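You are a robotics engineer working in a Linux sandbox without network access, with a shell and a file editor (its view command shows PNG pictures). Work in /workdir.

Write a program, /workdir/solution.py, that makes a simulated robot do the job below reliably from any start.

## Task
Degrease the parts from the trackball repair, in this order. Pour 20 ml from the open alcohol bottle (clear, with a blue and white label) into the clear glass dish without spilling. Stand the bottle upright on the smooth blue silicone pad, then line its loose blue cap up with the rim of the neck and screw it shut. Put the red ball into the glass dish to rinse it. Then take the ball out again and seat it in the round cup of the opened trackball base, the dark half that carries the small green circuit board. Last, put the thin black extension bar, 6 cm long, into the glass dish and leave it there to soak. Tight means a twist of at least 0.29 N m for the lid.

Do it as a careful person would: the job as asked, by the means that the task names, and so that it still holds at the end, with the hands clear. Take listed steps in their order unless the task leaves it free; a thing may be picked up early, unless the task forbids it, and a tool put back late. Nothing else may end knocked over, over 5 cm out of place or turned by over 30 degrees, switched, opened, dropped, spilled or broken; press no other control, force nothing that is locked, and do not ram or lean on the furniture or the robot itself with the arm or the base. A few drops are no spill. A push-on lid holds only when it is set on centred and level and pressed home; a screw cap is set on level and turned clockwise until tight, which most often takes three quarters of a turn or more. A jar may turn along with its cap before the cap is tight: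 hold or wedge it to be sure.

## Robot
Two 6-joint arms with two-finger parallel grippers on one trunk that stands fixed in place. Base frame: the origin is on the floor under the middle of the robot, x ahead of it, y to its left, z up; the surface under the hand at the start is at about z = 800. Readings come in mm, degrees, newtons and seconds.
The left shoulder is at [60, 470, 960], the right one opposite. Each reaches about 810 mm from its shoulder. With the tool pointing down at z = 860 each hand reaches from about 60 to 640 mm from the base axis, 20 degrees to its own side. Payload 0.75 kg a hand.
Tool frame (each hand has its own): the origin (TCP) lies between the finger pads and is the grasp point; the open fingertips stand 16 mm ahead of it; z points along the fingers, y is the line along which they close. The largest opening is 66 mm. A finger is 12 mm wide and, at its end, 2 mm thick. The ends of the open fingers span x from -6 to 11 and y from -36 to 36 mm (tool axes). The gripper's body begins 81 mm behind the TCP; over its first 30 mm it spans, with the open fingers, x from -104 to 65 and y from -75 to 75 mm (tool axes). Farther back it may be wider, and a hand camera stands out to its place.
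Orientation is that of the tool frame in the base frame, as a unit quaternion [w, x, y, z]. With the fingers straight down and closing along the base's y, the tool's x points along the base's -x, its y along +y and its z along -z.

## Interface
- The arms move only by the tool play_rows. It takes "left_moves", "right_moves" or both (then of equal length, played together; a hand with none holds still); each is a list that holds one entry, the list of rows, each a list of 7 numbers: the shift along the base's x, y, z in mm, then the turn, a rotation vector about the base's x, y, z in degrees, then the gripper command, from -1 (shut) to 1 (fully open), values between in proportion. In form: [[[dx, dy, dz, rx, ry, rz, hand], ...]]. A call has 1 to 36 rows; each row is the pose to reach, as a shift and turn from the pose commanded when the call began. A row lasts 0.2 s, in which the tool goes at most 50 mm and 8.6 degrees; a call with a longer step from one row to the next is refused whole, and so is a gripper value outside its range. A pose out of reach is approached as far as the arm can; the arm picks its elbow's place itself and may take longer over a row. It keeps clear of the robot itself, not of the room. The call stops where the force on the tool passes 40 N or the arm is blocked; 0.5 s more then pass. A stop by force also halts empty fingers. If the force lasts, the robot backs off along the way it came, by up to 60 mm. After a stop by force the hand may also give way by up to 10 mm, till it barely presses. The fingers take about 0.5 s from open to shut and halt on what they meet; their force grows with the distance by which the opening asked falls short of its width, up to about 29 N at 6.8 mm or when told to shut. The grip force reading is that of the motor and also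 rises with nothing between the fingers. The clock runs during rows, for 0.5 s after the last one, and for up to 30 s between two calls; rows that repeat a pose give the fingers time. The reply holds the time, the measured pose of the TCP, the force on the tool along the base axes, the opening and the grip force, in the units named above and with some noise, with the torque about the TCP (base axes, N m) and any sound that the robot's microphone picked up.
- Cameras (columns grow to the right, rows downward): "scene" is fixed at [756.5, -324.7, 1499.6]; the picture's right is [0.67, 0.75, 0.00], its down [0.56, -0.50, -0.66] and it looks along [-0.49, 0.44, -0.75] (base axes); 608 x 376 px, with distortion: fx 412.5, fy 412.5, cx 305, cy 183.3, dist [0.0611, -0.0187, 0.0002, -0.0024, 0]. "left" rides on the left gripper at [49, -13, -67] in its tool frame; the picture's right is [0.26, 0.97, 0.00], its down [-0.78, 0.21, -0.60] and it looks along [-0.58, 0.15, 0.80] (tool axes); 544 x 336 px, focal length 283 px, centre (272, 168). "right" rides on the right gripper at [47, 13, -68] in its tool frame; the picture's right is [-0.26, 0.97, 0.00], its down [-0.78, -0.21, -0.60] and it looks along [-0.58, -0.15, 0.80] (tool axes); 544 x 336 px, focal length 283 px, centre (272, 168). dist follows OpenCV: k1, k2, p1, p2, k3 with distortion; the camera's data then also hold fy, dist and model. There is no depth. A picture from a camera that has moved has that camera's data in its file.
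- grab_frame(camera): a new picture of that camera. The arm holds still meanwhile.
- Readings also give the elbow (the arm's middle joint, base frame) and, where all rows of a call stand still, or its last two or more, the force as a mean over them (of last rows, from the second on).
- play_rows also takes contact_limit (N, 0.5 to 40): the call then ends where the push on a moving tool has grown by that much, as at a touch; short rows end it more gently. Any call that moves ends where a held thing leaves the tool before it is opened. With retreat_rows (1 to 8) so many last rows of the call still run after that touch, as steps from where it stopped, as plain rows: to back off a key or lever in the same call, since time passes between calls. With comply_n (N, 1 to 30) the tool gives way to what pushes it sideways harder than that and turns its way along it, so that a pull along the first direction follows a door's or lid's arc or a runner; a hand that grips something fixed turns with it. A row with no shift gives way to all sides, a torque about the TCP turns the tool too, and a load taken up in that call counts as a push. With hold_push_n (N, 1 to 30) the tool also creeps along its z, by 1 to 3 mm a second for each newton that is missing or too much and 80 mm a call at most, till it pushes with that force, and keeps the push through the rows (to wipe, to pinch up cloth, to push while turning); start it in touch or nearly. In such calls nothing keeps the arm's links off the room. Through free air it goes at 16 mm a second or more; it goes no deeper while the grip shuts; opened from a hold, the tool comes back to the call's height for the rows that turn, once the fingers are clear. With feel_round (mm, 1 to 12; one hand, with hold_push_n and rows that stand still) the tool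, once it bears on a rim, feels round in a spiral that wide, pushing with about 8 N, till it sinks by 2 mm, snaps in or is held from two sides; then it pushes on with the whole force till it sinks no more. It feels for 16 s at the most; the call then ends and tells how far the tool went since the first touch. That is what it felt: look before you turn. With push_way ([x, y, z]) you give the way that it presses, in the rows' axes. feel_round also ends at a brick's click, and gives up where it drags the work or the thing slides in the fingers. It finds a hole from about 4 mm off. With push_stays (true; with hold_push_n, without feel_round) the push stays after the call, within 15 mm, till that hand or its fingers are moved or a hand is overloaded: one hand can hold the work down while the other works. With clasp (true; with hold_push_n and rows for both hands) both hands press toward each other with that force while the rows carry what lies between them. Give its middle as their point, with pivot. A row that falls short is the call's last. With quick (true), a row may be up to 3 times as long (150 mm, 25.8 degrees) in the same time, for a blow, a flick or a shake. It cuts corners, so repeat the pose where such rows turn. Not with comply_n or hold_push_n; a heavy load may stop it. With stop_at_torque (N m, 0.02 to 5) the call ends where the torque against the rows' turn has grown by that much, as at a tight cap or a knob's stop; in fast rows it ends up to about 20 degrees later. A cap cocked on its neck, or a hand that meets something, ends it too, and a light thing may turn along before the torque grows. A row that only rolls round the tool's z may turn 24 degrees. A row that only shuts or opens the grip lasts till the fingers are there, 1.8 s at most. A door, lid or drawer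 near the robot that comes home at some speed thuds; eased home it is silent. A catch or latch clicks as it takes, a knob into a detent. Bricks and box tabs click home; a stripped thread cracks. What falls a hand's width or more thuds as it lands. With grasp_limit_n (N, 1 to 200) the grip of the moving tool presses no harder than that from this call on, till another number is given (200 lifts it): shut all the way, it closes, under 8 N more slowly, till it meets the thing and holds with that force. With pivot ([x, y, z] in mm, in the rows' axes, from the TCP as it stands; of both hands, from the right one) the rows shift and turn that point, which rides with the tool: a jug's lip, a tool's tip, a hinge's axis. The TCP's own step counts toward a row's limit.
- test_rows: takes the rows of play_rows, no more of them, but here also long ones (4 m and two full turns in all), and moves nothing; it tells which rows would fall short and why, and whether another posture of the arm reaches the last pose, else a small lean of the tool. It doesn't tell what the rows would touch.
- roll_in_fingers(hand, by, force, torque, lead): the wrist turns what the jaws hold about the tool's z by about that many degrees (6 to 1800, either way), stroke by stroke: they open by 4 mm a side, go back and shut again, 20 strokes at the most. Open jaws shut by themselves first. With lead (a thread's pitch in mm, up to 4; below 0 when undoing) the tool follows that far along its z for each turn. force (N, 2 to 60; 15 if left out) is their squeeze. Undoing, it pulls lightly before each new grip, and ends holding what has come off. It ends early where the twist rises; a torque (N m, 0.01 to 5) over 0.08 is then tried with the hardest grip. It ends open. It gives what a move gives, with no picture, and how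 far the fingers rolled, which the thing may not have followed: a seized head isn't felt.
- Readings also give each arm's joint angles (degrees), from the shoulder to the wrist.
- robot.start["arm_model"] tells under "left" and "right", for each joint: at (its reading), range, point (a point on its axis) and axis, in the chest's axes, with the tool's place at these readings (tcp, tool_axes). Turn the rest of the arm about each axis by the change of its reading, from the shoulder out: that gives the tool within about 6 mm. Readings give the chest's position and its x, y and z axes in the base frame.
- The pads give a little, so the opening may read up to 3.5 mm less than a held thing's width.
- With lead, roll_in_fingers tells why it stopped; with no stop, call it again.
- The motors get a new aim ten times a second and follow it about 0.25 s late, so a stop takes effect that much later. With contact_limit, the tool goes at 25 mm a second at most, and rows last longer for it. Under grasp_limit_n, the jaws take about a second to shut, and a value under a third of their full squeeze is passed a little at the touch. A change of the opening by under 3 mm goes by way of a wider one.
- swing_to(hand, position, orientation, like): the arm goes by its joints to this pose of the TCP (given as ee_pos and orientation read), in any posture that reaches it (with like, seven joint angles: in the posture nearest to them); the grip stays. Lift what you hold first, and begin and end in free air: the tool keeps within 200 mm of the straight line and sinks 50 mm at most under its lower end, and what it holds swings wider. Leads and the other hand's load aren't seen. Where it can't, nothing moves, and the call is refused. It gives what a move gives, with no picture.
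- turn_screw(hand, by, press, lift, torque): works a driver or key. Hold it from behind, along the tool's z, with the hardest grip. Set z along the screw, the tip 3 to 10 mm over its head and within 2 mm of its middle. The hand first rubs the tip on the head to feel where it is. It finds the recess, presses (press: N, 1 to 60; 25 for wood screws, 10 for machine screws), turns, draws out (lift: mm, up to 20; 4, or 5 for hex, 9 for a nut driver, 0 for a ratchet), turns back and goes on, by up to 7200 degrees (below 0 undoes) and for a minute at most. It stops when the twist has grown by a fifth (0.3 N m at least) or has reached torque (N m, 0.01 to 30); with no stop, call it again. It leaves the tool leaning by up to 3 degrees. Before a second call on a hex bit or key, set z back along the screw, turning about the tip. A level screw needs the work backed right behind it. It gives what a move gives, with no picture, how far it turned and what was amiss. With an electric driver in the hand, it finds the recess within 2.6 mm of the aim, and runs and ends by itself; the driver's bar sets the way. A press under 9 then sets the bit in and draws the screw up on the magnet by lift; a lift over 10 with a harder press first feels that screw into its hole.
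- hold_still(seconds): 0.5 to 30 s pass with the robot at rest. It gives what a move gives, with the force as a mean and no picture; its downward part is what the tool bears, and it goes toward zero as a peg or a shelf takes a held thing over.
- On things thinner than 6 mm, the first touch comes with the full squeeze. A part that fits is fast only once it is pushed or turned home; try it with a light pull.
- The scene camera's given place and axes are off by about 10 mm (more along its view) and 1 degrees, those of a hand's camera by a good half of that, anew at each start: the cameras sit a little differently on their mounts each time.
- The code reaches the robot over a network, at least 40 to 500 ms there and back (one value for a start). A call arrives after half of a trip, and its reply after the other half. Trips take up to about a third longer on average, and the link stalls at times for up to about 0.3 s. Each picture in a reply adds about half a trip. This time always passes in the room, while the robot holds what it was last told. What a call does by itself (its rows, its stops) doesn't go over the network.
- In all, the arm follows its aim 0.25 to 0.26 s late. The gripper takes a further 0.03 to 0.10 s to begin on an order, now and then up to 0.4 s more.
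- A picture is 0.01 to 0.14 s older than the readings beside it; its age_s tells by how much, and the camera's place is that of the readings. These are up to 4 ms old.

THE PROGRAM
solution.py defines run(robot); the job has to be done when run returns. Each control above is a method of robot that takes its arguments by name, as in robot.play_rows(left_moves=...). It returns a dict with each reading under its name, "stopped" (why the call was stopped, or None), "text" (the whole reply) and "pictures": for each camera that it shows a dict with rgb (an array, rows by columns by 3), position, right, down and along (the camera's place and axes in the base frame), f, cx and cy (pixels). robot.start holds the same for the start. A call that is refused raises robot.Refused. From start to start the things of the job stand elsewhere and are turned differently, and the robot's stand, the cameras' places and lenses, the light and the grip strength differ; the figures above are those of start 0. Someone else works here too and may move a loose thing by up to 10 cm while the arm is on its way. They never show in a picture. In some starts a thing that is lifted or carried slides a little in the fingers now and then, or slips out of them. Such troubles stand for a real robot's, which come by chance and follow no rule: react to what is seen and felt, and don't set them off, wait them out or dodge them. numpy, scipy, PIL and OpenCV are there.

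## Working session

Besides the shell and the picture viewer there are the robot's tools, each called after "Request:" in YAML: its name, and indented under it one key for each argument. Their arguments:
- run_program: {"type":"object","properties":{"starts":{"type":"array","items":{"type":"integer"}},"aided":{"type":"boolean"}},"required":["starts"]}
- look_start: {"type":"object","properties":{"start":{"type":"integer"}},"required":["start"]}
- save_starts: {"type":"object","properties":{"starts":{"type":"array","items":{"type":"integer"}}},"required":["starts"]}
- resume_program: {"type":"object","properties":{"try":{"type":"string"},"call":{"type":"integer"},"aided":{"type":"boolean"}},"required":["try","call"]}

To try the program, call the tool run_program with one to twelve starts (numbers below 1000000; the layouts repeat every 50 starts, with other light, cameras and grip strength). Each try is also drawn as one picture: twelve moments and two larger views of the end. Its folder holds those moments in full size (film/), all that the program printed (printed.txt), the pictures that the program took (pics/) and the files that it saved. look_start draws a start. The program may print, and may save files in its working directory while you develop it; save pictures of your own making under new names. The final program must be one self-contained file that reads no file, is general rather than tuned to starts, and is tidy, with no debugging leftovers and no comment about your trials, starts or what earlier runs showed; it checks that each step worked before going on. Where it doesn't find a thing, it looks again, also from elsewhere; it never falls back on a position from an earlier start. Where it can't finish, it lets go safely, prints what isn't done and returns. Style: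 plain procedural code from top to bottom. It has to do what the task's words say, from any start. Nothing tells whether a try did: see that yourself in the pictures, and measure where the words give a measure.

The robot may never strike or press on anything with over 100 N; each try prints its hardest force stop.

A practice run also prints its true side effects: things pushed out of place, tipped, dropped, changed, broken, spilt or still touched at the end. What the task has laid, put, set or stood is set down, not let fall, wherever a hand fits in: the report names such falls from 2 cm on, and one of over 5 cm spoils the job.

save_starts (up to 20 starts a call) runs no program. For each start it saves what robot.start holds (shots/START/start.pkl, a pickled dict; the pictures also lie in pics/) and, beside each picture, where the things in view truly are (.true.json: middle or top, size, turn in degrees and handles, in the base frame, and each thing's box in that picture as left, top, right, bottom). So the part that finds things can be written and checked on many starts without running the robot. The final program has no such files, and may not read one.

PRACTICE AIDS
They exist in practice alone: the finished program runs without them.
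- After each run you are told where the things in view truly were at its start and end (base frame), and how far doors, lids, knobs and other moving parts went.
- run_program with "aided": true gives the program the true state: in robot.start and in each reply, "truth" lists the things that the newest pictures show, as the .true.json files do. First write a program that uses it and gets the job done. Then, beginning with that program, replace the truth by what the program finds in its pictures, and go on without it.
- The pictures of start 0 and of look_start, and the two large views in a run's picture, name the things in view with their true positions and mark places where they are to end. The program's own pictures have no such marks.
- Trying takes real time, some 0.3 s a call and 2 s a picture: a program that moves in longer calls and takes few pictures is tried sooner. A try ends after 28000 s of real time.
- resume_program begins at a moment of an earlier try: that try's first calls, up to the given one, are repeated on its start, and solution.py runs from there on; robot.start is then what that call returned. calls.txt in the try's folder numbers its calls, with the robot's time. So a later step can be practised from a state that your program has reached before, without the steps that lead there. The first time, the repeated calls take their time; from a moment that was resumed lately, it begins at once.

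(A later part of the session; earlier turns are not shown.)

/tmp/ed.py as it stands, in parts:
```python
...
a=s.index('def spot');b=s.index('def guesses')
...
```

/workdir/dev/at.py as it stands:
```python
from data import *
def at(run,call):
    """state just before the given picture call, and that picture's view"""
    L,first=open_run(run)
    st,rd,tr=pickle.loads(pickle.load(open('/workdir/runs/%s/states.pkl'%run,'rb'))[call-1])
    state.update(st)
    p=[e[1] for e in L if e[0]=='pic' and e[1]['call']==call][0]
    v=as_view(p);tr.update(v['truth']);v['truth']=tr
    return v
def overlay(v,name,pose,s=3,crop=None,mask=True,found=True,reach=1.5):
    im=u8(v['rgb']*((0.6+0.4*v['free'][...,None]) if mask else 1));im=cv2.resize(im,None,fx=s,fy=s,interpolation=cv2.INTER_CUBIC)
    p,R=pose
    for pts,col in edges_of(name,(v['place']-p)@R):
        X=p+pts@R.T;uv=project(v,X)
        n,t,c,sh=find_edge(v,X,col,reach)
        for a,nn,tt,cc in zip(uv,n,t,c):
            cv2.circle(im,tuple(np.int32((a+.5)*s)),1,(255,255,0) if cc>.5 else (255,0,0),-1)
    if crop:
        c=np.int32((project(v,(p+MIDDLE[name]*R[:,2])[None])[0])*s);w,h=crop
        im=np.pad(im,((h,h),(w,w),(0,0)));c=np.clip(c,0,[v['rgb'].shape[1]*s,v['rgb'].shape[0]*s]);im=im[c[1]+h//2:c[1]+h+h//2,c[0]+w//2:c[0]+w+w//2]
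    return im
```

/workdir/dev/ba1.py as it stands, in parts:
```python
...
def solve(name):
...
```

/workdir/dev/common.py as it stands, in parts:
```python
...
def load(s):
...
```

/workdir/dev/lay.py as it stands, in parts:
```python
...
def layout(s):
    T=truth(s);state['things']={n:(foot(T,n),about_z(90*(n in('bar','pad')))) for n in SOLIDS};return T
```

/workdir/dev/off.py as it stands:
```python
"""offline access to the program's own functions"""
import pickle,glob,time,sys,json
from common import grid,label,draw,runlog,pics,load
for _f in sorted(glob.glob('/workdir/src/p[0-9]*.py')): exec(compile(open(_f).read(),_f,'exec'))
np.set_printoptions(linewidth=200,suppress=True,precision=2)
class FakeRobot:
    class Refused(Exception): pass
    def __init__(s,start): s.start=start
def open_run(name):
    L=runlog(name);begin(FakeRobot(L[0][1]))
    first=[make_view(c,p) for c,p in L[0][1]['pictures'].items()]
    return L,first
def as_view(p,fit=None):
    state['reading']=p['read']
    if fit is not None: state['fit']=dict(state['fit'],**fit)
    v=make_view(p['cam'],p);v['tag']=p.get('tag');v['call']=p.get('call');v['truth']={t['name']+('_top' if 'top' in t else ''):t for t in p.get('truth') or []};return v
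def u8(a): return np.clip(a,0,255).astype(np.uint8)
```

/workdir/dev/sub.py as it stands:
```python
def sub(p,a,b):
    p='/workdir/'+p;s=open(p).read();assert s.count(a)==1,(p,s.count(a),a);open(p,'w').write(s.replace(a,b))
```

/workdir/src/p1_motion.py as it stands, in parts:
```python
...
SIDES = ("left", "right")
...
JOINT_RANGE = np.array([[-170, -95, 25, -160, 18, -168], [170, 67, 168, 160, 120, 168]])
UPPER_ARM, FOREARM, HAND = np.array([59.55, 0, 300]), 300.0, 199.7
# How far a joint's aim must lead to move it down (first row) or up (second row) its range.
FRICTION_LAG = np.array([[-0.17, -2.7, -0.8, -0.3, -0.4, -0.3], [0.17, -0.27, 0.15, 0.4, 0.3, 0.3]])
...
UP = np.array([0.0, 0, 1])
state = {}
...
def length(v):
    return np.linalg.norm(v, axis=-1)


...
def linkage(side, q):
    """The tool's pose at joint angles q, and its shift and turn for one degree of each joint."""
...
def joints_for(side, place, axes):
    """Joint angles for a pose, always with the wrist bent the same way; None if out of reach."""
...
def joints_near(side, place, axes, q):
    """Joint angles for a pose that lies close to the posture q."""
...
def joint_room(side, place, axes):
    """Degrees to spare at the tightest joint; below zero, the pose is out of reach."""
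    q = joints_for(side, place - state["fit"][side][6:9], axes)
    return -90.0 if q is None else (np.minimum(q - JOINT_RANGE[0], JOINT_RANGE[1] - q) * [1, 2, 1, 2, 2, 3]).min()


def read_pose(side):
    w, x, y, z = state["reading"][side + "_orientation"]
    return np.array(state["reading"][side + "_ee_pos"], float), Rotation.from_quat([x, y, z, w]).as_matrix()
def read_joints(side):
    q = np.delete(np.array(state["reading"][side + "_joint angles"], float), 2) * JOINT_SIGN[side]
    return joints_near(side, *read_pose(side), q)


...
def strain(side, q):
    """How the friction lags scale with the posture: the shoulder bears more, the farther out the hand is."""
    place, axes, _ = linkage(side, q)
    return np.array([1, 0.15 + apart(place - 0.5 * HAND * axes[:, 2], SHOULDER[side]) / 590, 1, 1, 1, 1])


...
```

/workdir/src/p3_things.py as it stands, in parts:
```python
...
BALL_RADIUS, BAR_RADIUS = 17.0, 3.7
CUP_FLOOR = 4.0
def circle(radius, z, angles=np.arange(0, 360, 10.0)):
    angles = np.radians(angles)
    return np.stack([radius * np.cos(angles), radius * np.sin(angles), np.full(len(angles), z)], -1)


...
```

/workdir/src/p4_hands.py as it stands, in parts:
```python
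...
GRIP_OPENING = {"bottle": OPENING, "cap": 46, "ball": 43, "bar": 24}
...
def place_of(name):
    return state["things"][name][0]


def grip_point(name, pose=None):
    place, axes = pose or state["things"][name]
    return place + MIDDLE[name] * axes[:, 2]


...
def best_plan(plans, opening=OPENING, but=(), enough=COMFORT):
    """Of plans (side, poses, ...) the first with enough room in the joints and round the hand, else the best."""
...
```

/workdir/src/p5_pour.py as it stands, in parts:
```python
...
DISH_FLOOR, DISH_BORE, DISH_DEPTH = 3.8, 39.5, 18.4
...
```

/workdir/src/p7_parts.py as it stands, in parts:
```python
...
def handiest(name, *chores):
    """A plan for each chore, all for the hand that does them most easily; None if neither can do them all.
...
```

```bash
cd /workdir && cat src/p5_pour.py src/p6_cap.py
```

```text
# ---------------------------------------------------------------- pouring

DOSE, SHORTFALL, AFTERFLOW = 20.0, 2.0, 0.8
DISH_FLOOR, DISH_BORE, DISH_DEPTH = 3.8, 39.5, 18.4
BORE, BOTTLE_FLOOR = 21.0, 1.5
LIP_HEAD = 2.3  # how far the liquid stands over the lip when the flow has died down
WINDOW = 86.0  # the gap between the ends of the label
ROUND, LEVELS = np.arange(0, 360, 3.0), np.arange(28, 70, 0.2)


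def within(angles, middle, half):
    return abs((angles - middle + 180) % 360 - 180) < half


def unrolled(view, heights):
    """The bottle's wall as a picture (rows are heights, columns go round), and which columns show."""
    foot = place_of("bottle")
    pixels = project(view, foot + np.array([circle(BOTTLE_RADIUS - 0.7, height, ROUND) for height in heights]))
    shown = within(ROUND, heading_of(view["place"] - foot), 60) & (sample(view["free"], pixels).min(0) > 0.99)
    return sample(view["rgb"], pixels), shown


def window_votes(view):
    """For each direction round the bottle, how well a gap in the label there agrees with a view."""
    wall, shown = unrolled(view, np.linspace(BAND[0] + 3, BAND[1] - 3, 4))
    bare = np.where(np.median(tint(wall, BLUE), 0) < 0.17, 1, -1) * shown
    return np.array([bare[within(ROUND, middle, WINDOW / 2)].sum() for middle in ROUND])


def level_votes(view, window):
    """For each height, the signs of the liquid's rim: a straight bright line, or an edge with light above it."""
    wall, shown = unrolled(view, LEVELS)
    shown &= within(ROUND, window, WINDOW / 2 - 5)
    if shown.sum() < 7:
        return 0
    light = np.log(wall[:, shown].mean(2) + 10)
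    edge, line = (gaussian_filter1d(light - light.mean(0), 2.5, axis=0, order=k) for k in (1, 2))
    return np.maximum(np.percentile(edge - 5 * line, 30, axis=1), 0) * min(shown.sum() / 14, 1)


def level_plans(target, headings):
    """Poses from which a hand's camera looks at the bottle's side, a little from above."""
    for heading in headings:
        eye = target + 165 * about_z(heading) @ about_y(-22)[:, 0]
        for lean, swing in ((34, 0), (24, 0), (50, 0), (50, 25), (50, -25)):
            axes = facing(heading + 180 + swing, lean)
            for side in ("right", "left"):
                mount, mount_axes = state["mount"][side]
                x, y, z = (target - eye) @ axes @ mount_axes
                if abs(x) < 0.55 * z and -0.4 * z < y < 0.15 * z:
                    yield side, [(eye - axes @ mount, axes)], heading


def measure_fill():
    """How many ml the standing bottle holds, read through the gap in its label."""
    target = locate("bottle") + 50 * UP
    windows, levels, tried = np.zeros(len(ROUND)), np.zeros(len(LEVELS)), []
    for lead in (3.5, 3, 2.5, 2.2, 2, 1.8, 1.6):
        window = state.get("window", bearing("right", target) + 180)
        headings = sorted(window + np.array([0, 20, -20, 35, -35, 50, -50, 58, -58, 66, -66, 75, -75]),
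                          key=lambda heading: within(np.array(tried), heading, 12).sum())
        side, (pose,), heading = choose(level_plans(target, headings))
        park(OTHER[side])
        set_opening(side, OPENING)
        travel(side, *pose)
        view = look(side)
        confirm(view, "bottle")
        tried.append(heading)
        windows += window_votes(view)
        state["window"] = ROUND[windows.argmax()]
        levels += level_votes(view, state["window"])
        level = LEVELS[levels.argmax()]
        if levels.max() > max(0.006, lead * levels[abs(LEVELS - level) > 3].max()):
            return np.pi * BORE**2 * (level - BOTTLE_FLOOR) / 1000
    raise Trouble("the level in the bottle cannot be read")


def tilt_that_leaves(volume):
    """The tilt at which the bottle can hold no more than so many ml."""
    heights = np.arange(BOTTLE_FLOOR, BOTTLE_HEIGHT, 0.1)
    bores = np.interp(heights, [70, 75, 80, 90, 93], [BORE, 20, 17.5, 12, 10.2])
    tilts = np.radians(np.arange(92, 45, -0.25))[:, None]
    depths = ((BOTTLE_HEIGHT - heights) * np.cos(tilts) + LIP_HEAD) / np.sin(tilts) - bores[-1]
    wet = np.clip(depths / bores, -1, 1)
    volumes = (bores**2 * (np.arccos(-wet) + wet * np.sqrt(1 - wet**2))).sum(1) * 0.1 / 1000
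    return np.interp(volume, volumes, np.degrees(tilts[:, 0]))


def take_bottle(lean):
    """Grasp the bottle from the side, by choice with the fingers at this lean, and lift it."""
    place = locate("bottle") + MIDDLE["bottle"] * UP
    poses = [(place, facing(bearing("right", place) + swing, lean))
             for lean in (lean, 55, 64, 72, 45) for swing in (30, 25, 35, 20, 45, 15, 55, 10, 65, -30, -45)]
    _, (_, (place, axes)) = choose((("right", [approach(*pose), pose]) for pose in poses), but=["bottle"])
    state["things"]["bottle"] = place_of("bottle"), about_z(heading_of(axes[:, 2]))
    grasp("right", "bottle", place, axes)
    lift("right", 30)
    if check_hold("right") > 8:
        raise Trouble("the bottle slid in the fingers")


def tipping(mouth, heading, tilt, lifted=True):
    """The tool pose that tips the held bottle toward a heading, its mouth over a place, clear of the dish's rim."""
    axes = about_z(heading) @ about_y(tilt)
    height = TABLE + lifted * (28.5 + 13 * axes[2, 2]) + BOTTLE_HEIGHT * axes[2, 2] - BOTTLE_RADIUS * axes[2, 0]
    middle = at_height(mouth, height) - (BOTTLE_HEIGHT - MIDDLE["bottle"]) * axes[:, 2]
    return holding_at("right", middle, axes @ state["held"]["right"]["pose"][1].T)


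def bottle_now():
    """The held bottle's mouth, heading and tilt."""
    foot, axes = held_pose("right")
    heading = heading_of(np.cross(axes[:, 1], UP))
    return foot + BOTTLE_HEIGHT * axes[:, 2], heading, np.degrees(np.arctan2(-axes[2, 0], axes[2, 2]))


def bottle_path(*stations):
    """Tool poses that take the held bottle through stations (mouth, heading, tilt)."""
    return [tipping(*(a + (b - a) * share for a, b in zip(start, end)))
            for start, end in zip((bottle_now(), *stations), stations) for share in np.linspace(0, 1, 7)[1:]]


def pour_plans(dish):
    """The heading changes only while the bottle is tipped, when the wrist is well bent."""
    for swing in (0, 10, -10, 20, -20, 30, -30):
        heading = bearing("left", dish) + 90 + swing
        mouth = dish - 5 * about_z(heading)[:, 0]
        path = bottle_path((mouth, bottle_now()[1], 45), (mouth, heading, 55), (mouth, heading, 65))
        yield "right", path + [tipping(mouth, heading, 85)], mouth, heading


def stand_plans(middle, pulls):
    mouth, _, tilt = bottle_now()
    for pull in pulls:
        foot = middle + pull * unit(at_height(SHOULDER["right"] - middle, 0))
        for swing in (30, 25, 35, 20, 45, 15, 55, 10, 0):
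            heading = bearing("right", foot) + swing
            path = bottle_path((mouth, heading, min(tilt, 45)), (foot, heading, 0))
            yield "right", path + [tipping(foot, heading, 0, lifted=False)], foot, heading


def stand_bottle(middle, pulls=(15, 30)):
    """Stand the held bottle on the bench, by one of the pulls nearer to the shoulder than a place."""
    _, path, foot, heading = choose(stand_plans(middle, pulls), but=["bottle"])
    move("right", path[:-1], 15, 4)
    check_hold("right")
    state["window"] += heading - heading_of(state["held"]["right"]["from"][1][:, 2])
    set_down("right", foot + MIDDLE["bottle"] * UP, tipping(foot, heading, 0)[1])
    release("right")
    draw_back("right")


def watch_tilt():
    """See with both hands' cameras how the bottle really lies; the view from the side counts most."""
    check_hold("right")
    held, tool_axes = held_pose("right"), tool_pose("right")[1]
    seen, _, _ = fit_pose(look("left"), "bottle", held, [3, 1, 3, 0.3, 4, 0.3], tool_axes, (6, 3, 1.5, 1))
    if length(turn_between(seen[1], held[1])) > 4:
        raise Trouble("the cameras disagree on the bottle's tilt")
    axes = turn(0.25 * turn_between(seen[1], held[1])) @ seen[1]
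    note_hold("right", (grip_point("bottle", seen) - MIDDLE["bottle"] * axes[:, 2], axes))
    return bottle_now()[2]


def dish_fill(dish):
    """How many ml the left camera sees in the dish, by how far under the bright rim the liquid meets the far wall."""
    view, heights = look("left"), np.arange(4.5, 27, 0.1)
    high, low = heights > 17, heights < 11.5
    arc = heading_of(dish - view["place"]) + np.arange(-60, 11, 2.0)
    pixels = project(view, dish + np.array([circle(DISH_BORE, height, arc) for height in heights]))
    wall = np.log(sample(view["rgb"], pixels).mean(2) + 10)
    wall = wall[:, wall[high].max(0) > np.percentile(wall[high].max(0), 75) - 0.3]
    rim = heights[high][gaussian_filter1d(np.median(wall, 1), 12, order=2, mode="nearest")[high].argmin()]
    levels = heights[gaussian_filter1d(wall, 4, axis=0, order=1)[low].argmin(0)]
    if np.mean(abs(levels - np.median(levels)) < 0.8) < 0.5:
        return 0.0
    return np.pi * DISH_BORE**2 * (DISH_DEPTH - rim + np.median(levels)) / 1000


def trickle(dish, volume, steepest):
    """Tip the bottle on by the wrist alone, which moves smoothly, until the dish shows so many ml."""
    seen = [0.0, 0.0]
    for _ in range(28):
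        seen.append(dish_fill(dish))
        if np.median(seen[-3:]) >= volume:
            return
        q = joints_near("right", *state["aim"]["right"], read_joints("right"))
        q[4] += 0.15 * (bottle_now()[2] < steepest)
        if not play("right", [linkage("right", q)[:2]] * 3):
            raise Trouble("the right arm was stopped while pouring")


def tip_out(dish, poured, leeway):
    """Tip the held bottle until the dish shows the dose, but at most some leeway past the tilt that should give it."""
    _, path, mouth, heading = choose(pour_plans(dish), but=["bottle"])
    move("right", path[:-1], 15, 4)
    target = at_height(mouth - 45 * about_z(heading)[:, 0], TABLE + 55)
    poses = [aiming("left", target, facing(heading - 90 + swing, lean), distance)
             for swing in (-22, -10, 0, 15) for distance in (215, 245, 275) for lean in (34, 42)]
    _, (pose,) = choose((("left", [pose]) for pose in poses), but=["bottle"])
    travel("left", *pose)
    view = look("left")
    mouth = mouth + confirm(view, "dish")
    (dish, _), _, _ = fit_pose(view, "dish", state["things"]["dish"], [3, 3, 3, 0, 0, 0], reaches=(4, 2, 1.5))
    mark = DOSE - AFTERFLOW
    if poured > DOSE / 2:
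        mark += np.clip(np.median([dish_fill(dish) for _ in range(3)]) - poured, -1.0, 1.5)
    tilt = tilt_that_leaves(state["fill"] - DOSE)
    watch_tilt()
    for stage in (tilt - 9, tilt - 3.5):
        move("right", [tipping(mouth, heading, step) for step in np.linspace(bottle_now()[2], stage, 7)[1:]], 5, 0.6)
        watch_tilt()
    move("right", [tipping(mouth, heading, tilt - 1.2)], 5, 0.6)
    trickle(dish, mark, tilt + leeway)
    move("right", [tipping(mouth, heading, 60)], 10, 3)
    park("left")


def pour():
    """Pour until the level in the bottle has sunk by the dose."""
    for leeway in (1.6, 2.5, 3.4, 4.3):
        fill = measure_fill()
        poured = state.setdefault("fill", fill) - fill
        if poured > DOSE - SHORTFALL:
            print("Poured %.1f ml." % poured)
            return
        pad, dish = locate("pad"), locate("dish")
        take_bottle(np.clip(apart(dish, SHOULDER["right"]) / 5 - 40, 57, 72))
        tip_out(dish, poured, leeway)
        stand_bottle(at_height(pad, MAT))
    raise Trouble("too little comes out of the bottle")


def stand_on_pad():
    """Make sure that the bottle stands well within the pad."""
    for _ in range(3):
        pad = locate("pad")
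        if apart(locate("bottle"), pad) < 37:
            return
        take_bottle(60)
        stand_bottle(at_height(pad, MAT))
    raise Trouble("the bottle does not stay on the pad")


# ---------------------------------------------------------------- the cap

CAP_DEPTH = 12.0  # how far the cap's middle is held ahead of the grasp point
CAP_SEAT = BOTTLE_HEIGHT - 10  # where its rim rests on the thread
THREAD_PITCH = 3.0
TIGHT = 0.29


def take_cap():
    locate("cap", "left")
    point = grip_point("cap")
    turns = [facing(bearing("left", point) + swing, lean, roll)
             for lean in (0, 8, 15, 22, 30, 38) for swing, roll in ((0, 0), (30, 0), (-30, 0), (70, 0), (-70, 0))]
    poses = [(point - CAP_DEPTH * axes[:, 2], axes) for axes in turns]
    _, (_, pose) = choose((("left", [approach(*pose), pose]) for pose in poses), GRIP_OPENING["cap"], ["cap"])
    grasp("left", "cap", *pose)
    lift("left", 15)
    check_hold("left")


def steady_bottle():
    """Hold the standing bottle with nearly level fingers, which leaves room for the other hand above."""
    foot = place_of("bottle")
    turns = [facing(bearing("right", foot) + swing, 85) for swing in (25, 32, 18, 40, -25, -35, 50)]
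    poses = [(foot + 67 * UP + 3 * axes[:, 2], axes) for axes in turns]
    _, (_, pose) = choose((("right", [approach(*pose), pose]) for pose in poses), but=["bottle", "cap"])
    grasp("right", "bottle", *pose)


def cap_over_neck(height):
    """The left hand's pose that holds the cap level on the bottle's axis, its rim at a height over the foot."""
    foot, axes = held_pose("right")
    relative = state["held"]["left"]["pose"][1]
    tool_axes = about_z(bearing("left", foot) + 15 - heading_of(np.cross(relative[1], UP))) @ relative.T
    return holding_at("left", foot + (height + MIDDLE["cap"]) * axes[:, 2], tool_axes)


def line_up():
    """See in one picture where the cap sits in the fingers and where the neck is below it."""
    check_hold("left")
    view = look("left")
    fingers = robot_parts(view, ["left"])
    (rim, axes), _, _ = fit_pose(mask_view(view, fingers), "cap", held_pose("left"), [3, 3, 3, 1, 5, 0],
                                 tool_pose("left")[1])
    note_hold("left", (rim, axes))
    pose, support, _ = fit_pose(mask_view(view, fingers + [rim + CAP @ axes.T], 9), "neck",
                                (held_pose("right")[0], np.eye(3)), [3, 3, 0, 0, 0, 0], reaches=(4, 2, 1, 1))
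    if support < 0.25:
        raise Trouble("the neck cannot be seen under the cap")
    note_hold("right", pose)


def set_cap_on():
    """Line the held cap up with the rim of the neck and lower it, circling if it rests on the rim."""
    travel("left", *cap_over_neck(BOTTLE_HEIGHT + 24), speed=20)
    for _ in range(4):
        move("left", [cap_over_neck(BOTTLE_HEIGHT + 16)], 6)
        line_up()
        for height in (11, 7, 3):
            move("left", [cap_over_neck(BOTTLE_HEIGHT + height)], 3)
        for radius in (0, 1.7, 3):
            place, axes = cap_over_neck(BOTTLE_HEIGHT - 3.5)
            ring = circle(radius, 0, np.arange(0, 390 * bool(radius), 30))
            move("left", [(place + step, axes) for step in ring] + [cap_over_neck(BOTTLE_HEIGHT - 6)], 3, free=False)
            if (held_pose("left")[0] - held_pose("right")[0])[2] < BOTTLE_HEIGHT - 3 and grips("left", "cap"):
                move("left", [cap_over_neck(CAP_SEAT - 1.5)], 3, free=False)
            if (held_pose("left")[0] - held_pose("right")[0])[2] < BOTTLE_HEIGHT - 5.5:
                release("left")
                state["turned"] = 0
                return
        move("left", [cap_over_neck(BOTTLE_HEIGHT + 24)], 8)
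    raise Trouble("the cap does not go onto the neck")


def twist():
    return state["reading"]["left_wrist_torque"][2]


def screw_stroke(middle):
    """Take a fresh grip on the cap and turn it clockwise as far as the wrist goes. True once it is tight."""
    def hand(angle, press=0.0):
        sunk = THREAD_PITCH * min(state.setdefault("turned", 0), 300) / 360
        return middle + (CAP_DEPTH - sunk - press) * UP, facing(bearing("left", middle) + 148 - angle)

    move("left", [(hand(0)[0], about_z(angle) @ facing(bearing("left", middle))) for angle in
                  np.linspace(-read_joints("left")[5], 158, 8)], 10, 8)
    settle("left", *hand(-8), 1.0)
    move("left", [hand(0)])
    idle = twist()
    set_opening("left", 0)
    if not grips("left", "cap"):
        raise Trouble("the cap is not on the neck")
    angle, firm = 0, 0
    while angle < 305 and twist() - idle < 1.65 * TIGHT and firm < 4:
        step = 3 if twist() - idle > 0.3 * TIGHT else 10
        angle += step
        state["turned"] += step
        move("left", [hand(angle, 2.5)], 10, 8, free=False)
        firm = firm + 1 if twist() - idle > 1.2 * TIGHT else 0
    tight = twist() - idle > 1.2 * TIGHT
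    move("left", [hand(angle - 1)], free=False)
    set_opening("left", GRIP_OPENING["cap"])
    return tight


def cap_on_bottle():
    """The cap's height over the bottle's foot and its tilt, if it is seen on the neck."""
    foot = locate("bottle")
    turns = [facing(bearing("right", foot) + swing, lean) for swing in (0, 20, -20) for lean in (25, 35)]
    side, (pose,) = choose(("right", [aiming("right", foot + 90 * UP, axes, 175)]) for axes in turns)
    park("left")
    travel(side, *pose)
    view = look(side)
    confirm(view, "bottle")
    foot = place_of("bottle")
    if np.median(tint(sample(view["rgb"], project(view, foot + circle(7, BOTTLE_HEIGHT - 1))), BLUE)) < 0.15:
        return None
    (rim, axes), _, _ = fit_pose(view, "cap", (foot + CAP_SEAT * UP, np.eye(3)), [0.5, 0.5, 3, 4, 4, 0])
    return rim[2] - foot[2], np.degrees(np.arccos(min(axes[2, 2], 1)))


def screw_cap():
    if cap_on_bottle() is None:
        take_cap()
        waiting = place_of("bottle") + 130 * unit(at_height(SHOULDER["left"] - place_of("bottle"), 0))
        travel("left", at_height(waiting, TRAVEL_HEIGHT), tool_pose("left")[1], speed=20)
    steady_bottle()
    if "left" in state["held"]:
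        set_cap_on()
    foot, axes = held_pose("right")
    middle = foot + (CAP_SEAT + MIDDLE["cap"]) * axes[:, 2]
    if apart(tool_pose("left")[0], middle) > 30:
        set_opening("left", GRIP_OPENING["cap"])
        travel("left", middle + 40 * UP, facing(bearing("left", middle)))
    if not any(screw_stroke(middle) for _ in range(3)):
        raise Trouble("the cap does not tighten")
    state["things"].pop("cap", None)
    park("left")
    release("right")
    draw_back("right")
    seat = cap_on_bottle()
    if seat is None or seat[0] > CAP_SEAT + 1.5 or seat[1] > 7:
        raise Trouble("the cap does not sit square on the neck")
```

```bash
cd /workdir/dev && cat > fm.py <<'EOF'
from off import *
rows=[]
for d in sorted(glob.glob('/workdir/runs/02[4-8]*/states.pkl')+glob.glob('/workdir/runs/030*/states.pkl')):
    S=pickle.load(open(d,'rb'));prev={}
    for c in sorted(S):
        st,rd,_=pickle.loads(S[c]);state['reading']=rd
        for s in SIDES:
            q=read_joints(s);a=st['aim'][s]
            if s in prev and np.allclose(prev[s],a[0]): continue
            prev[s]=a[0]
            lag=joints_near(s,*a,q)-q
            rows.append((d.split('/')[-2],s,c,q,lag,np.array(rd[s+'_wrist_force']),np.array(rd[s+'_wrist_torque']),s in st['held'] and st['held'][s]['name']))
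pickle.dump(rows,open('/tmp/fm.pkl','wb'));print(len(rows))
EOF
python fm.py && cat > fm2.py <<'EOF'
from off import *
rows=[r for r in pickle.load(open('/tmp/fm.pkl','rb')) if r[7]!='bottle'][::3]
Js=np.array([linkage(r[1],r[3])[2] for r in rows]);Js[:,:3]=np.degrees(Js[:,:3])/1000
lag=np.array([r[4] for r in rows]);W=np.array([np.r_[r[5],r[6]] for r in rows]);q=np.array([r[3] for r in rows])
def model(x):
    K,lam,w=x[:6],x[6],x[7]
    S=np.array([1,1,1,w,w,w]);J=Js*S[:,None]
    tau=-K*lag
    return S*np.einsum('nij,nj->ni',J,np.linalg.solve(J.transpose(0,2,1)@J+lam**2*np.eye(6),tau[...,None])[...,0])
r=least_squares(lambda x:((model(x)-W)*[1,1,1,10,10,10]).ravel(),[3,3,3,1,1,1,0.03,0.3],loss='soft_l1')
print(r.x.round(3));e=model(r.x)-W;print('rms',e.std(0),'of',W.std(0))
tau=np.einsum('nij,ni->nj',Js,W)
for lo,hi in((30,50),(50,70),(70,95),(95,140)):
    m=(q[:,2]>lo)&(q[:,2]<hi)
    print(lo,m.sum())
    for j in (1,2,4):
        A=np.c_[lag[m][:,[1,2,4]],np.ones(m.sum())];c=np.linalg.lstsq(A,tau[m,j],rcond=None)[0];print('  tau',j,c,'res %.2f of %.2f'%((A@c-tau[m,j]).std(),tau[m,j].std()))
EOF
python fm2.py
```

```text
5291
[ 0.64  1.78  5.6   0.96  3.99  0.96 -0.    0.  ]
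rms [5.67 6.44 3.74 0.26 0.27 0.12] of [ 9.08 10.29  5.76  0.27  0.27  0.13]
30 119
  tau 1 [-1.5  -4.7  -3.27 -3.49] res 2.27 of 3.42
  tau 2 [ 0.38 -6.61 -5.95 -1.47] res 3.35 of 4.36
  tau 4 [ 1.12 -4.45 -4.76  0.14] res 2.20 of 3.33
50 385
  tau 1 [-1.73 -4.09 -1.59 -3.97] res 1.74 of 3.22
  tau 2 [ 0.32 -6.69 -3.95 -2.49] res 2.64 of 3.99
  tau 4 [ 1.07 -3.84 -2.88 -0.28] res 1.50 of 2.58
70 630
  tau 1 [-1.92 -2.88  0.31 -3.42] res 1.67 of 2.86
  tau 2 [ 0.64 -5.92 -1.03 -1.76] res 2.38 of 3.37
  tau 4 [ 1.3  -3.02 -1.44  0.21] res 1.09 of 2.16
95 440
  tau 1 [-1.72 -2.21 -0.02 -2.36] res 0.83 of 1.61
  tau 2 [ 0.71 -6.02 -2.51 -2.16] res 1.50 of 3.01
  tau 4 [ 1.1  -2.66 -2.08 -0.45] res 0.77 of 1.83
```

```bash
cd /workdir/dev && cat > fm3.py <<'EOF'
from off import *
rows=[r for r in pickle.load(open('/tmp/fm.pkl','rb')) if r[7]!='bottle']
Js=np.array([linkage(r[1],r[3])[2] for r in rows]);Js[:,:3]=np.degrees(Js[:,:3])/1000
lag=np.array([r[4] for r in rows]);F=np.array([r[5] for r in rows]);q=np.array([r[3] for r in rows]);st=np.array([strain(r[1],r[3]) for r in rows])
def model(x,m=slice(None)):
    K,lam=x[:6],x[6];J=Js[m,:3]
    tau=-K*(lag[m]-st[m]*np.r_[0,x[7],x[8],0,0,0])
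    return np.linalg.solve(J@J.transpose(0,2,1)+lam**2*np.eye(3),np.einsum('nij,nj->ni',J,tau)[...,None])[...,0]
r=least_squares(lambda x:(model(x)-F).ravel(),[3,3,3,1,1,1,0.03,-1.5,-0.3],loss='soft_l1')
print(r.x.round(3));e=model(r.x)-F;print('rms',e.std(0),'mad',np.median(abs(e),0),'of',F.std(0))
# worst-case reading against posture
x=r.x
for q2 in (30,35,40,45,50,60,70):
  out=[]
  for q4 in (20,35,50,70,90):
    qq=np.array([0,50,q2,0,q4,0.]);J=np.degrees(linkage('left',qq)[2][:3])/1000;s=strain('left',qq)
    o=[]
    for sg in ((0,1,0),(0,1,1)):
        l=np.zeros(6);l[[1,2,4]]=[FRICTION_LAG[k,j] for k,j in zip(sg,(1,2,4))]
        tau=-x[:6]*(l*s-s*np.r_[0,x[7],x[8],0,0,0]);o.append(length(np.linalg.solve(J@J.T+x[6]**2*np.eye(3),J@tau)))
    out.append('%.0f/%.0f'%tuple(o))
  print(q2,out)
big=np.argsort(-length(F))[:14]
for i in big: print(rows[i][:3],q[i].round(0),lag[i],length(F[i]).round(0),length(model(x,[i])).round(0))
EOF
python fm3.py
```

```text
[ 1.74  2.98  9.84  3.15  5.73 17.65  0.12 -1.19 -0.4 ]
rms [5.45 5.97 3.79] mad [3.07 3.24 2.32] of [ 9.19 10.36  5.8 ]
30 ['18/29', '15/27', '13/25', '10/21', '8/19']
35 ['20/30', '16/28', '13/25', '11/21', '9/19']
40 ['21/30', '17/28', '14/25', '11/21', '9/19']
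45 ['22/31', '18/28', '14/25', '11/21', '9/19']
50 ['22/30', '18/27', '15/24', '12/21', '10/19']
60 ['21/29', '18/26', '15/23', '12/21', '10/19']
70 ['21/28', '17/25', '14/22', '12/20', '10/18']
('030_start104', 'left', 304) [-62.  62.  34.  -2.  56.  -3.] [ 0.15 -3.14  0.02 -0.03 -0.3   0.01] 40.0 [11.]
('027_start30', 'left', 167) [-49.  56.  46.   2.  70.   0.] [-0.02 -2.9  -0.37  0.05 -0.16  0.05] 38.0 [7.]
('028_start79', 'left', 167) [-49.  55.  45.   1.  73.   1.] [-0.03 -3.1   0.23 -0.05 -0.36  0.05] 37.0 [13.]
('027_start29', 'left', 247) [-49.  56.  44.   1.  73.   0.] [ 0.04 -3.06 -0.09 -0.2   0.02 -0.13] 37.0 [13.]
('030_start104', 'left', 336) [-62.  61.  33.  -2.  57.  -4.] [-0.07 -0.03 -1.82 -0.03  0.62  0.09] 37.0 [21.]
('027_start29', 'right', 417) [ 43.  56.  45. -13.  60.  49.] [-0.   -3.09 -0.41 -0.12  0.09  0.46] 37.0 [11.]
('028_start84', 'right', 326) [38. 56. 46. -7. 66. 43.] [-0.05 -2.39 -1.22  0.08  0.47 -0.29] 37.0 [9.]
('030_start104', 'left', 175) [-48.  54.  47.  -2.  70.  -3.] [-0.11 -3.26  0.4   0.01 -0.43 -0.05] 37.0 [16.]
('030_start104', 'left', 302) [-62.  62.  31.  -2.  59.  -3.] [-0.06 -0.62 -0.63 -0.19 -0.24 -0.07] 36.0 [12.]
('030_start104', 'left', 310) [-62.  51.  47.  -2.  54.  -3.] [-0.1  -3.33  0.43  0.08 -0.46 -0.38] 36.0 [18.]
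('030_start104', 'left', 326) [-62.  58.  39.  -2.  55.  -3.] [ 0.12 -0.29 -1.15  0.02  0.11  0.04] 36.0 [18.]
('030_start104', 'left', 288) [-63.  58.  39.  -2.  55.  -3.] [ 0.03 -0.08 -1.53  0.24  0.46 -0.42] 36.0 [20.]
('030_start104', 'left', 344) [-62.  50.  48.  -1.  52.  -4.] [-0.12 -3.23  0.07  0.09 -0.17 -0.26] 36.0 [16.]
('030_start100', 'left', 169) [-49.  55.  44.   2.  73.   3.] [-0.1  -3.    0.21  0.06 -0.32 -0.02] 35.0 [12.]
```

```bash
cd /workdir/dev && cat > fm4.py <<'EOF'
from off import *
rows=[r for r in pickle.load(open('/tmp/fm.pkl','rb')) if r[7]!='bottle']
lag=np.array([r[4] for r in rows]);F=np.array([r[5] for r in rows]);M=np.array([r[6] for r in rows]);q=np.array([r[3] for r in rows]);st=np.array([strain(r[1],r[3]) for r in rows])
for name,back in (('tcp',0),('wrist',HAND)):
  Js=[]
  for r in rows:
    p,R,J=linkage(r[1],r[3]);Js.append((np.degrees(J[:3])+np.cross(J[3:].T,-back*R[:,2]).T)/1000)
  Js=np.array(Js)[:,:,:3]
  def model(x,m=slice(None)):
    K,lam=x[:3],x[3];J=Js[m]
    tau=-K*(lag[m,:3]-st[m,:3]*np.r_[0,x[4],x[5]])
    return np.linalg.solve(J@J.transpose(0,2,1)+lam**2*np.eye(3),np.einsum('nij,nj->ni',J,tau)[...,None])[...,0]
  r=least_squares(lambda x:(model(x)-F).ravel(),[3,3,3,0.03,-1.5,-0.3],loss='soft_l1')
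  print(name,r.x.round(3));e=model(r.x)-F;print('rms',e.std(0),'mad',np.median(abs(e),0),'of',F.std(0))
  tau=np.einsum('nij,ni->nj',Js,F)
import matplotlib;matplotlib.use('Agg');import matplotlib.pyplot as plt
fig,ax=plt.subplots(2,2,figsize=(11,8))
ax[0,0].scatter(lag[:,1],tau[:,1],c=q[:,2],s=3);ax[0,0].set_title('shoulder tau vs lag')
ax[0,1].scatter(lag[:,2],tau[:,2],c=q[:,2],s=3);ax[0,1].set_title('elbow tau vs lag')
ax[1,0].scatter(tau[:,1],tau[:,2],c=q[:,2],s=3);ax[1,0].set_title('elbow tau vs shoulder tau')
ax[1,1].scatter(q[:,2],length(F),c=lag[:,1],s=3)
plt.savefig('/workdir/view/a.png',dpi=80)
EOF
python fm4.py
```

```text
tcp [ 0.88  2.94  5.03  0.11 -1.43 -0.49]
rms [5.52 6.05 4.63] mad [3.05 3.34 3.08] of [ 9.19 10.36  5.8 ]
wrist [ 1.09  3.19  4.34  0.1  -1.13 -0.39]
rms [5.44 5.97 2.76] mad [2.86 3.15 1.44] of [ 9.19 10.36  5.8 ]Traceback (most recent call last):
  File "/workdir/dev/fm4.py", line 16, in <module>
    import matplotlib;matplotlib.use('Agg');import matplotlib.pyplot as plt
    ^^^^^^^^^^^^^^^^^
ModuleNotFoundError: No module named 'matplotlib'
```

```bash
cd /workdir/dev && sed -i '/^import matplotlib/,$d' fm4.py && cat >> fm4.py <<'EOF'
def scat(x,y,c,t):
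    im=np.full((380,480,3),255,np.uint8);x0,x1,y0,y1=*np.percentile(x,(0.1,99.9)),*np.percentile(y,(0,100))
    col=cv2.applyColorMap(u8((c-c.min())/np.ptp(c)*255)[:,None],cv2.COLORMAP_JET)[:,0,::-1]
    for a,b,k in zip(x,y,col): cv2.circle(im,(int(20+440*(a-x0)/(x1-x0)),int(360-330*(b-y0)/(y1-y0))),1,k.tolist(),-1)
    cv2.putText(im,'%s x %.1f..%.1f y %.1f..%.1f'%(t,x0,x1,y0,y1),(5,15),0,0.45,(0,0,0));return im
from PIL import Image
Image.fromarray(np.vstack([np.hstack([scat(lag[:,1],tau[:,1],q[:,2],'sh tau/lag'),scat(lag[:,2],tau[:,2],q[:,2],'el tau/lag')]),np.hstack([scat(tau[:,1],tau[:,2],q[:,2],'el/sh'),scat(q[:,2],length(F),lag[:,1],'F/q2')])])).save('/workdir/view/a.png')
EOF
python fm4.py >/dev/null
```

```text
(no output)
```

View /workdir/view/a.png

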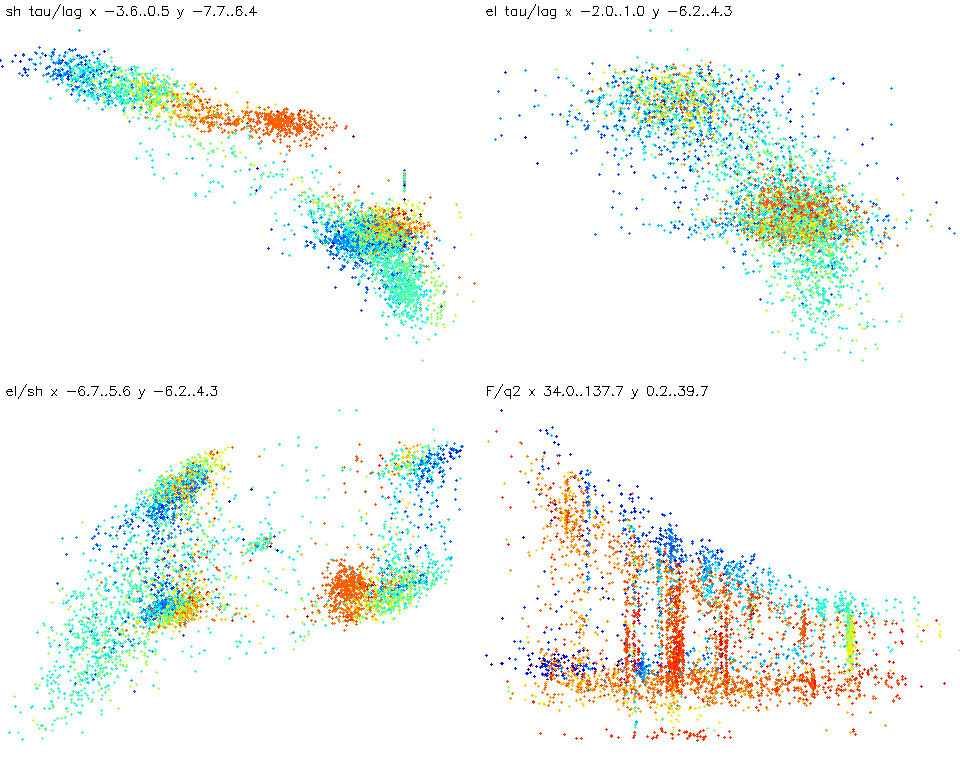

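```bash
cd /workdir/dev && cat lay.py && cat sub.py && cat s.py && cat mk.sh
```

```text
from at import *
import json
L,_=open_run('020_start19');S=pickle.load(open('/workdir/runs/020_start19/states.pkl','rb'))
st,rd,tr=pickle.loads(S[50]);state.update(st);state['reading']=rd;state['fit']={k:np.zeros(15) for k in state['fit']}
def truth(s):
    T={}
    for f in glob.glob('/workdir/shots/%d/**/*.true.json'%s,recursive=True):
        J=json.load(open(f))
        for t in (J if isinstance(J,list) else J['things']): T[t['name']+('_top' if 'top' in t else '')]=t
    return T
def layout(s):
    T=truth(s);state['things']={n:(foot(T,n),about_z(90*(n in('bar','pad')))) for n in SOLIDS};return T
def sub(p,a,b):
    p='/workdir/'+p;s=open(p).read();assert s.count(a)==1,(p,s.count(a),a);open(p,'w').write(s.replace(a,b))
"""s.py runs... : troubles with context, pushes of things, pour"""
import sys,re,glob,pickle,numpy as np
def short(l):
    l=re.sub(r' lag \[[^]]*\]','',l);l=re.sub(r'(fit \d+ \w+ \w+) \[[^]]*\]',r'\1',l)
    for x in ('np.float64',' tilt 0.0',' vis 1.00',' T None'): l=l.replace(x,'')
    return l.strip()[:200]
for pat in sys.argv[1:]:
  for d in sorted(glob.glob('/workdir/runs/%s*'%pat),key=lambda d:int(d.split('start')[1])):
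    L=open(d+'/out.txt').read().split('\n');print('==',d.split('/')[-1],' '.join(l for l in open(d+'/printed.txt').read().split('\n') if not l.startswith('Setback'))[:70],*[l[13:] for l in L if l.startswith('< watch')][-1:])
    seen={}
    for i,l in enumerate(L):
        if ('TROUBLE' in l and 'TROUBLE' not in L[i-1] and 'TROUBLE' not in L[i-3]) or '!!' in l or 'Error' in l:
            key=' '.join(l.split()[2:]);seen[key]=seen.get(key,0)+1
            if seen[key]<=1:
                ctx=[x for x in L[max(i-4,0):i] if x.split() and x.split()[0] in('fit','room','search')][-1:]
                print('  ',short(l),'<=',*map(short,ctx))
    if any(v>1 for v in seen.values()): print('   repeats',[(k[:30],v) for k,v in seen.items() if v>1])
    G=pickle.load(open(d+'/log.pkl','rb'));last={};ev=[]
    marks=[(int(l.split()[1]),l.split()[3]) for l in L if re.match(r'> \d+ ',l)]
    for c,e in enumerate(G):
        r=e[1] if e[0] in('pic','start') else e[2]
        for t in r.get('truth') or []:
            n=t['name']
            if 'centre' not in t or n not in('glass dish','trackball base','battery tester','small white dish','blue silicone pad','trackball top shell','grey and purple screwdriver','green grid mat'): continue
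            p=np.array(t['centre'])
            if n in last and np.linalg.norm(p-last[n])>2.5: ev.append('%d %s %s %s'%(c,[m for k,m in marks if k<c][-1],n,(p-last[n]).astype(int)));last[n]=p
            last.setdefault(n,p)
    if ev: print('   moved:','; '.join(ev[:8]))
#!/bin/bash
cd /workdir; cat src/p[0-9]*.py dev/hooks.py ${1:+dev/$1} > solution.py; python3 -m py_compile solution.py
```

```bash
cd /workdir/dev && ls ../shots | wc -l && cat > lay2.py <<'EOF'
from lay import *
def el(plan): return min(joints_for(plan[0],*p)[2] for p in plan[1])
def clear(plan,op,but):
    global joint_room
    import off
    old=off.joint_room;off.joint_room=lambda *a:99;r=best_plan([plan],op,but)[1];off.joint_room=old;return r
def d(plan,n): return '%s%.0f e%.0f c%.0f'%(plan[0][0],plan[2],el(plan),clear(plan,GRIP_OPENING[n],[n]))
def ball(goal):
    chores=[partial(ball_plans,point=p) for p in (grip_point('ball'),goal+10*UP)]
    plans=handiest('ball',*chores) or [p for c in chores for p in handiest('ball',c) or []]
    return plans
for s in range(40):
    layout(s);dish=place_of('dish');out=[]
    a=ball(dish+(DISH_FLOOR+BALL_RADIUS)*UP);state['things']['ball']=dish+DISH_FLOOR*UP,np.eye(3)
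    b=ball(place_of('base')+(CUP_FLOOR+BALL_RADIUS)*UP);state['things']['ball']=place_of('base')+CUP_FLOOR*UP,np.eye(3)
    c=handiest('bar',bar_plans,partial(ball_plans,point=dish+(DISH_FLOOR+BAR_RADIUS+25)*UP))
    print(s,dish[:2].round(0),'|',*[d(p,'ball') for p in b],'|',c and d(c[0],'bar'),'' if min(map(el,a))>48 else [d(p,'ball') for p in a])
EOF
sed -i "s/layout(s);dish=place_of('dish');out=\[\]/layout(s);dish=place_of('dish');state['things']['bottle']=at_height(place_of('pad'),MAT),np.eye(3);state['things'].pop('cap')/" lay2.py; python lay2.py > /tmp/before.txt; 
python - <<'EOF'
from sub import sub
sub('src/p1_motion.py','''    q = joints_for(side, place - state["fit"][side][6:9], axes)
    return -90.0 if q is None else (np.minimum(q - JOINT_RANGE[0], JOINT_RANGE[1] - q) * [1, 2, 1, 2, 2, 3]).min()
''','''    q = joints_for(side, place - state["fit"][side][6:9], axes)
    if q is None:
        return -90.0
    room = np.minimum(q - JOINT_RANGE[0], JOINT_RANGE[1] - q) * [1, 2, 1, 2, 2, 3]
    return min(room.min(), max(q[2] - STRETCHED, room[2] / 4))
''')
sub('src/p1_motion.py','''UPPER_ARM, FOREARM''','''STRETCHED = 38.0  # with the elbow straighter than this, the joints' friction alone can pass for a collision
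UPPER_ARM, FOREARM''')
EOF
python lay2.py > /tmp/after.txt; paste -d'#' /tmp/before.txt <(cut -d'|' -f2- /tmp/after.txt)
```

```text
40
0 [400. -87.] | l20 e40 c13 l35 e54 c19 | r35 e46 c24 # l28 e56 c9 l35 e54 c19 | r40 e55 c24 
1 [ 396. -123.] | r0 e81 c16 r41 e50 c20 | r20 e40 c24 # r0 e81 c16 r41 e50 c20 | r30 e53 c24 
2 [ 348. -249.] | r0 e114 c18 r41 e50 c20 | r20 e40 c24 # r0 e114 c18 r41 e50 c20 | r30 e53 c24 
3 [ 391. -109.] | l28 e49 c10 l20 e40 c21 | r45 e46 c24 # l28 e49 c10 l28 e57 c19 | r50 e54 c24 
4 [ 376. -146.] | l35 e48 c7 l35 e54 c19 | r35 e46 c24 # l35 e48 c7 l35 e54 c19 | r40 e55 c24 
5 [ 319. -145.] | l28 e34 c8 l35 e54 c19 | r35 e46 c24 # l28 e49 c8 l35 e54 c19 | r40 e55 c24 
6 [ 374. -172.] | r0 e96 c17 r46 e37 c20 | r35 e46 c24 # l41 e45 c5 l35 e54 c19 | r40 e55 c24 
7 [ 352. -186.] | r0 e103 c16 r41 e50 c20 | r20 e40 c24 # r0 e103 c16 r41 e50 c20 | r30 e53 c24 
8 [429. -80.] | l28 e38 c9 l35 e54 c19 | r35 e46 c24 # l28 e51 c9 l35 e54 c19 | r40 e55 c24 
9 [ 362. -157.] | l35 e45 c8 l35 e54 c19 | r35 e46 c24 # l35 e45 c8 l35 e54 c19 | r40 e55 c24 
10 [ 312. -120.] | l20 e37 c12 l35 e54 c19 | r35 e46 c24 # l20 e47 c11 l35 e54 c19 | r40 e55 c24 
11 [ 361. -143.] | l28 e38 c9 l35 e54 c19 | r35 e46 c24 # l35 e53 c7 l35 e54 c19 | r40 e55 c24 
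12 [ 401. -136.] | r0 e83 c16 r41 e50 c20 | r20 e40 c24 # r0 e83 c16 r41 e50 c20 | r30 e53 c24 
13 [ 381. -140.] | l28 e32 c8 l35 e54 c19 | r35 e46 c24 # l35 e49 c6 l35 e54 c19 | r40 e55 c24 
14 [ 348. -110.] | l20 e43 c11 l35 e54 c19 | r35 e46 c24 # l28 e48 c9 l35 e54 c19 | r40 e55 c24 
15 [440. -90.] | l28 e43 c9 l35 e54 c19 | r35 e46 c24 # l35 e56 c8 l35 e54 c19 | r40 e55 c24 
16 [ 381. -149.] | l35 e45 c6 l35 e54 c19 | r35 e46 c24 # l35 e45 c6 l35 e54 c19 | r40 e55 c24 
17 [ 391. -173.] | r0 e93 c18 r41 e50 c20 | r20 e40 c24 # r0 e93 c18 r41 e50 c20 | r30 e53 c24 
18 [310. -46.] | l0 e42 c16 l20 e40 c21 | r45 e46 c24 # l10 e60 c16 l28 e57 c19 | r50 e54 c24 
19 [447. -60.] | l20 e37 c11 l35 e54 c19 | r35 e46 c24 ['r0 e68 c24', 'r0 e47 c24']# l28 e55 c9 l35 e54 c19 | r40 e55 c24 
20 [ 388. -176.] | l41 e38 c5 l20 e40 c21 | r45 e46 c24 # l41 e38 c5 l28 e57 c19 | r50 e54 c24 
21 [391. -49.] | l10 e40 c15 l20 e40 c21 | r45 e46 c24 # l20 e53 c12 l28 e57 c19 | r50 e54 c24 
22 [ 326. -118.] | l20 e45 c11 l35 e54 c19 | r35 e46 c24 # l28 e49 c10 l35 e54 c19 | r40 e55 c24 
23 [439. -66.] | l20 e36 c11 l35 e54 c19 | r35 e46 c24 # l28 e55 c10 l35 e54 c19 | r40 e55 c24 
24 [ 407. -133.] | r0 e81 c16 r41 e50 c20 | r20 e40 c24 # r0 e81 c16 r41 e50 c20 | r30 e53 c24 
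25 [ 407. -271.] | r0 e105 c19 r41 e50 c20 | r20 e40 c24 # r0 e105 c19 r41 e50 c20 | r30 e53 c24 
26 [ 335. -159.] | l28 e35 c9 l35 e54 c19 | r35 e46 c24 # l35 e51 c7 l35 e54 c19 | r40 e55 c24 
27 [ 317. -129.] | l20 e40 c11 l35 e54 c19 | r35 e46 c24 # l28 e57 c8 l35 e54 c19 | r40 e55 c24 
28 [ 377. -134.] | l28 e39 c8 l35 e54 c19 | r35 e46 c24 # l35 e53 c6 l35 e54 c19 | r40 e55 c24 
29 [392. -69.] | l20 e52 c13 l35 e54 c19 | r35 e46 c24 # l20 e52 c13 l35 e54 c19 | r40 e55 c24 
30 [ 370. -107.] | l20 e38 c13 l35 e54 c19 | r35 e46 c24 # l28 e55 c9 l35 e54 c19 | r40 e55 c24 
31 [418. -94.] | l28 e48 c8 l35 e54 c19 | r35 e46 c24 # l28 e48 c8 l35 e54 c19 | r40 e55 c24 
32 [ 383. -261.] | r0 e108 c17 r41 e50 c20 | r20 e40 c24 # r0 e108 c17 r41 e50 c20 | r30 e53 c24 
33 [ 339. -142.] | l28 e45 c9 l35 e54 c19 | r35 e46 c24 # l35 e58 c8 l35 e54 c19 | r40 e55 c24 
34 [ 347. -185.] | r0 e104 c16 r41 e50 c20 | r20 e40 c24 # r0 e104 c16 r41 e50 c20 | r30 e53 c24 
35 [ 324. -120.] | l20 e44 c11 l35 e54 c19 | r35 e46 c24 # l28 e49 c10 l35 e54 c19 | r40 e55 c24 
36 [341. -85.] | l20 e50 c12 l35 e54 c19 | r35 e46 c24 # l20 e50 c12 l35 e54 c19 | r40 e55 c24 
37 [ 369. -148.] | l35 e49 c7 l20 e40 c21 | r45 e46 c24 # l35 e49 c7 l28 e57 c19 | r50 e54 c24 
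38 [ 297. -116.] | l20 e52 c12 l35 e54 c19 | r35 e46 c24 # l20 e52 c12 l35 e54 c19 | r40 e55 c24 
39 [413. -33.] | l20 e54 c14 l20 e40 c21 | r45 e46 c24 ['r0 e55 c24', 'r0 e48 c24']# l20 e54 c14 l28 e57 c19 | r50 e54 c24 
```

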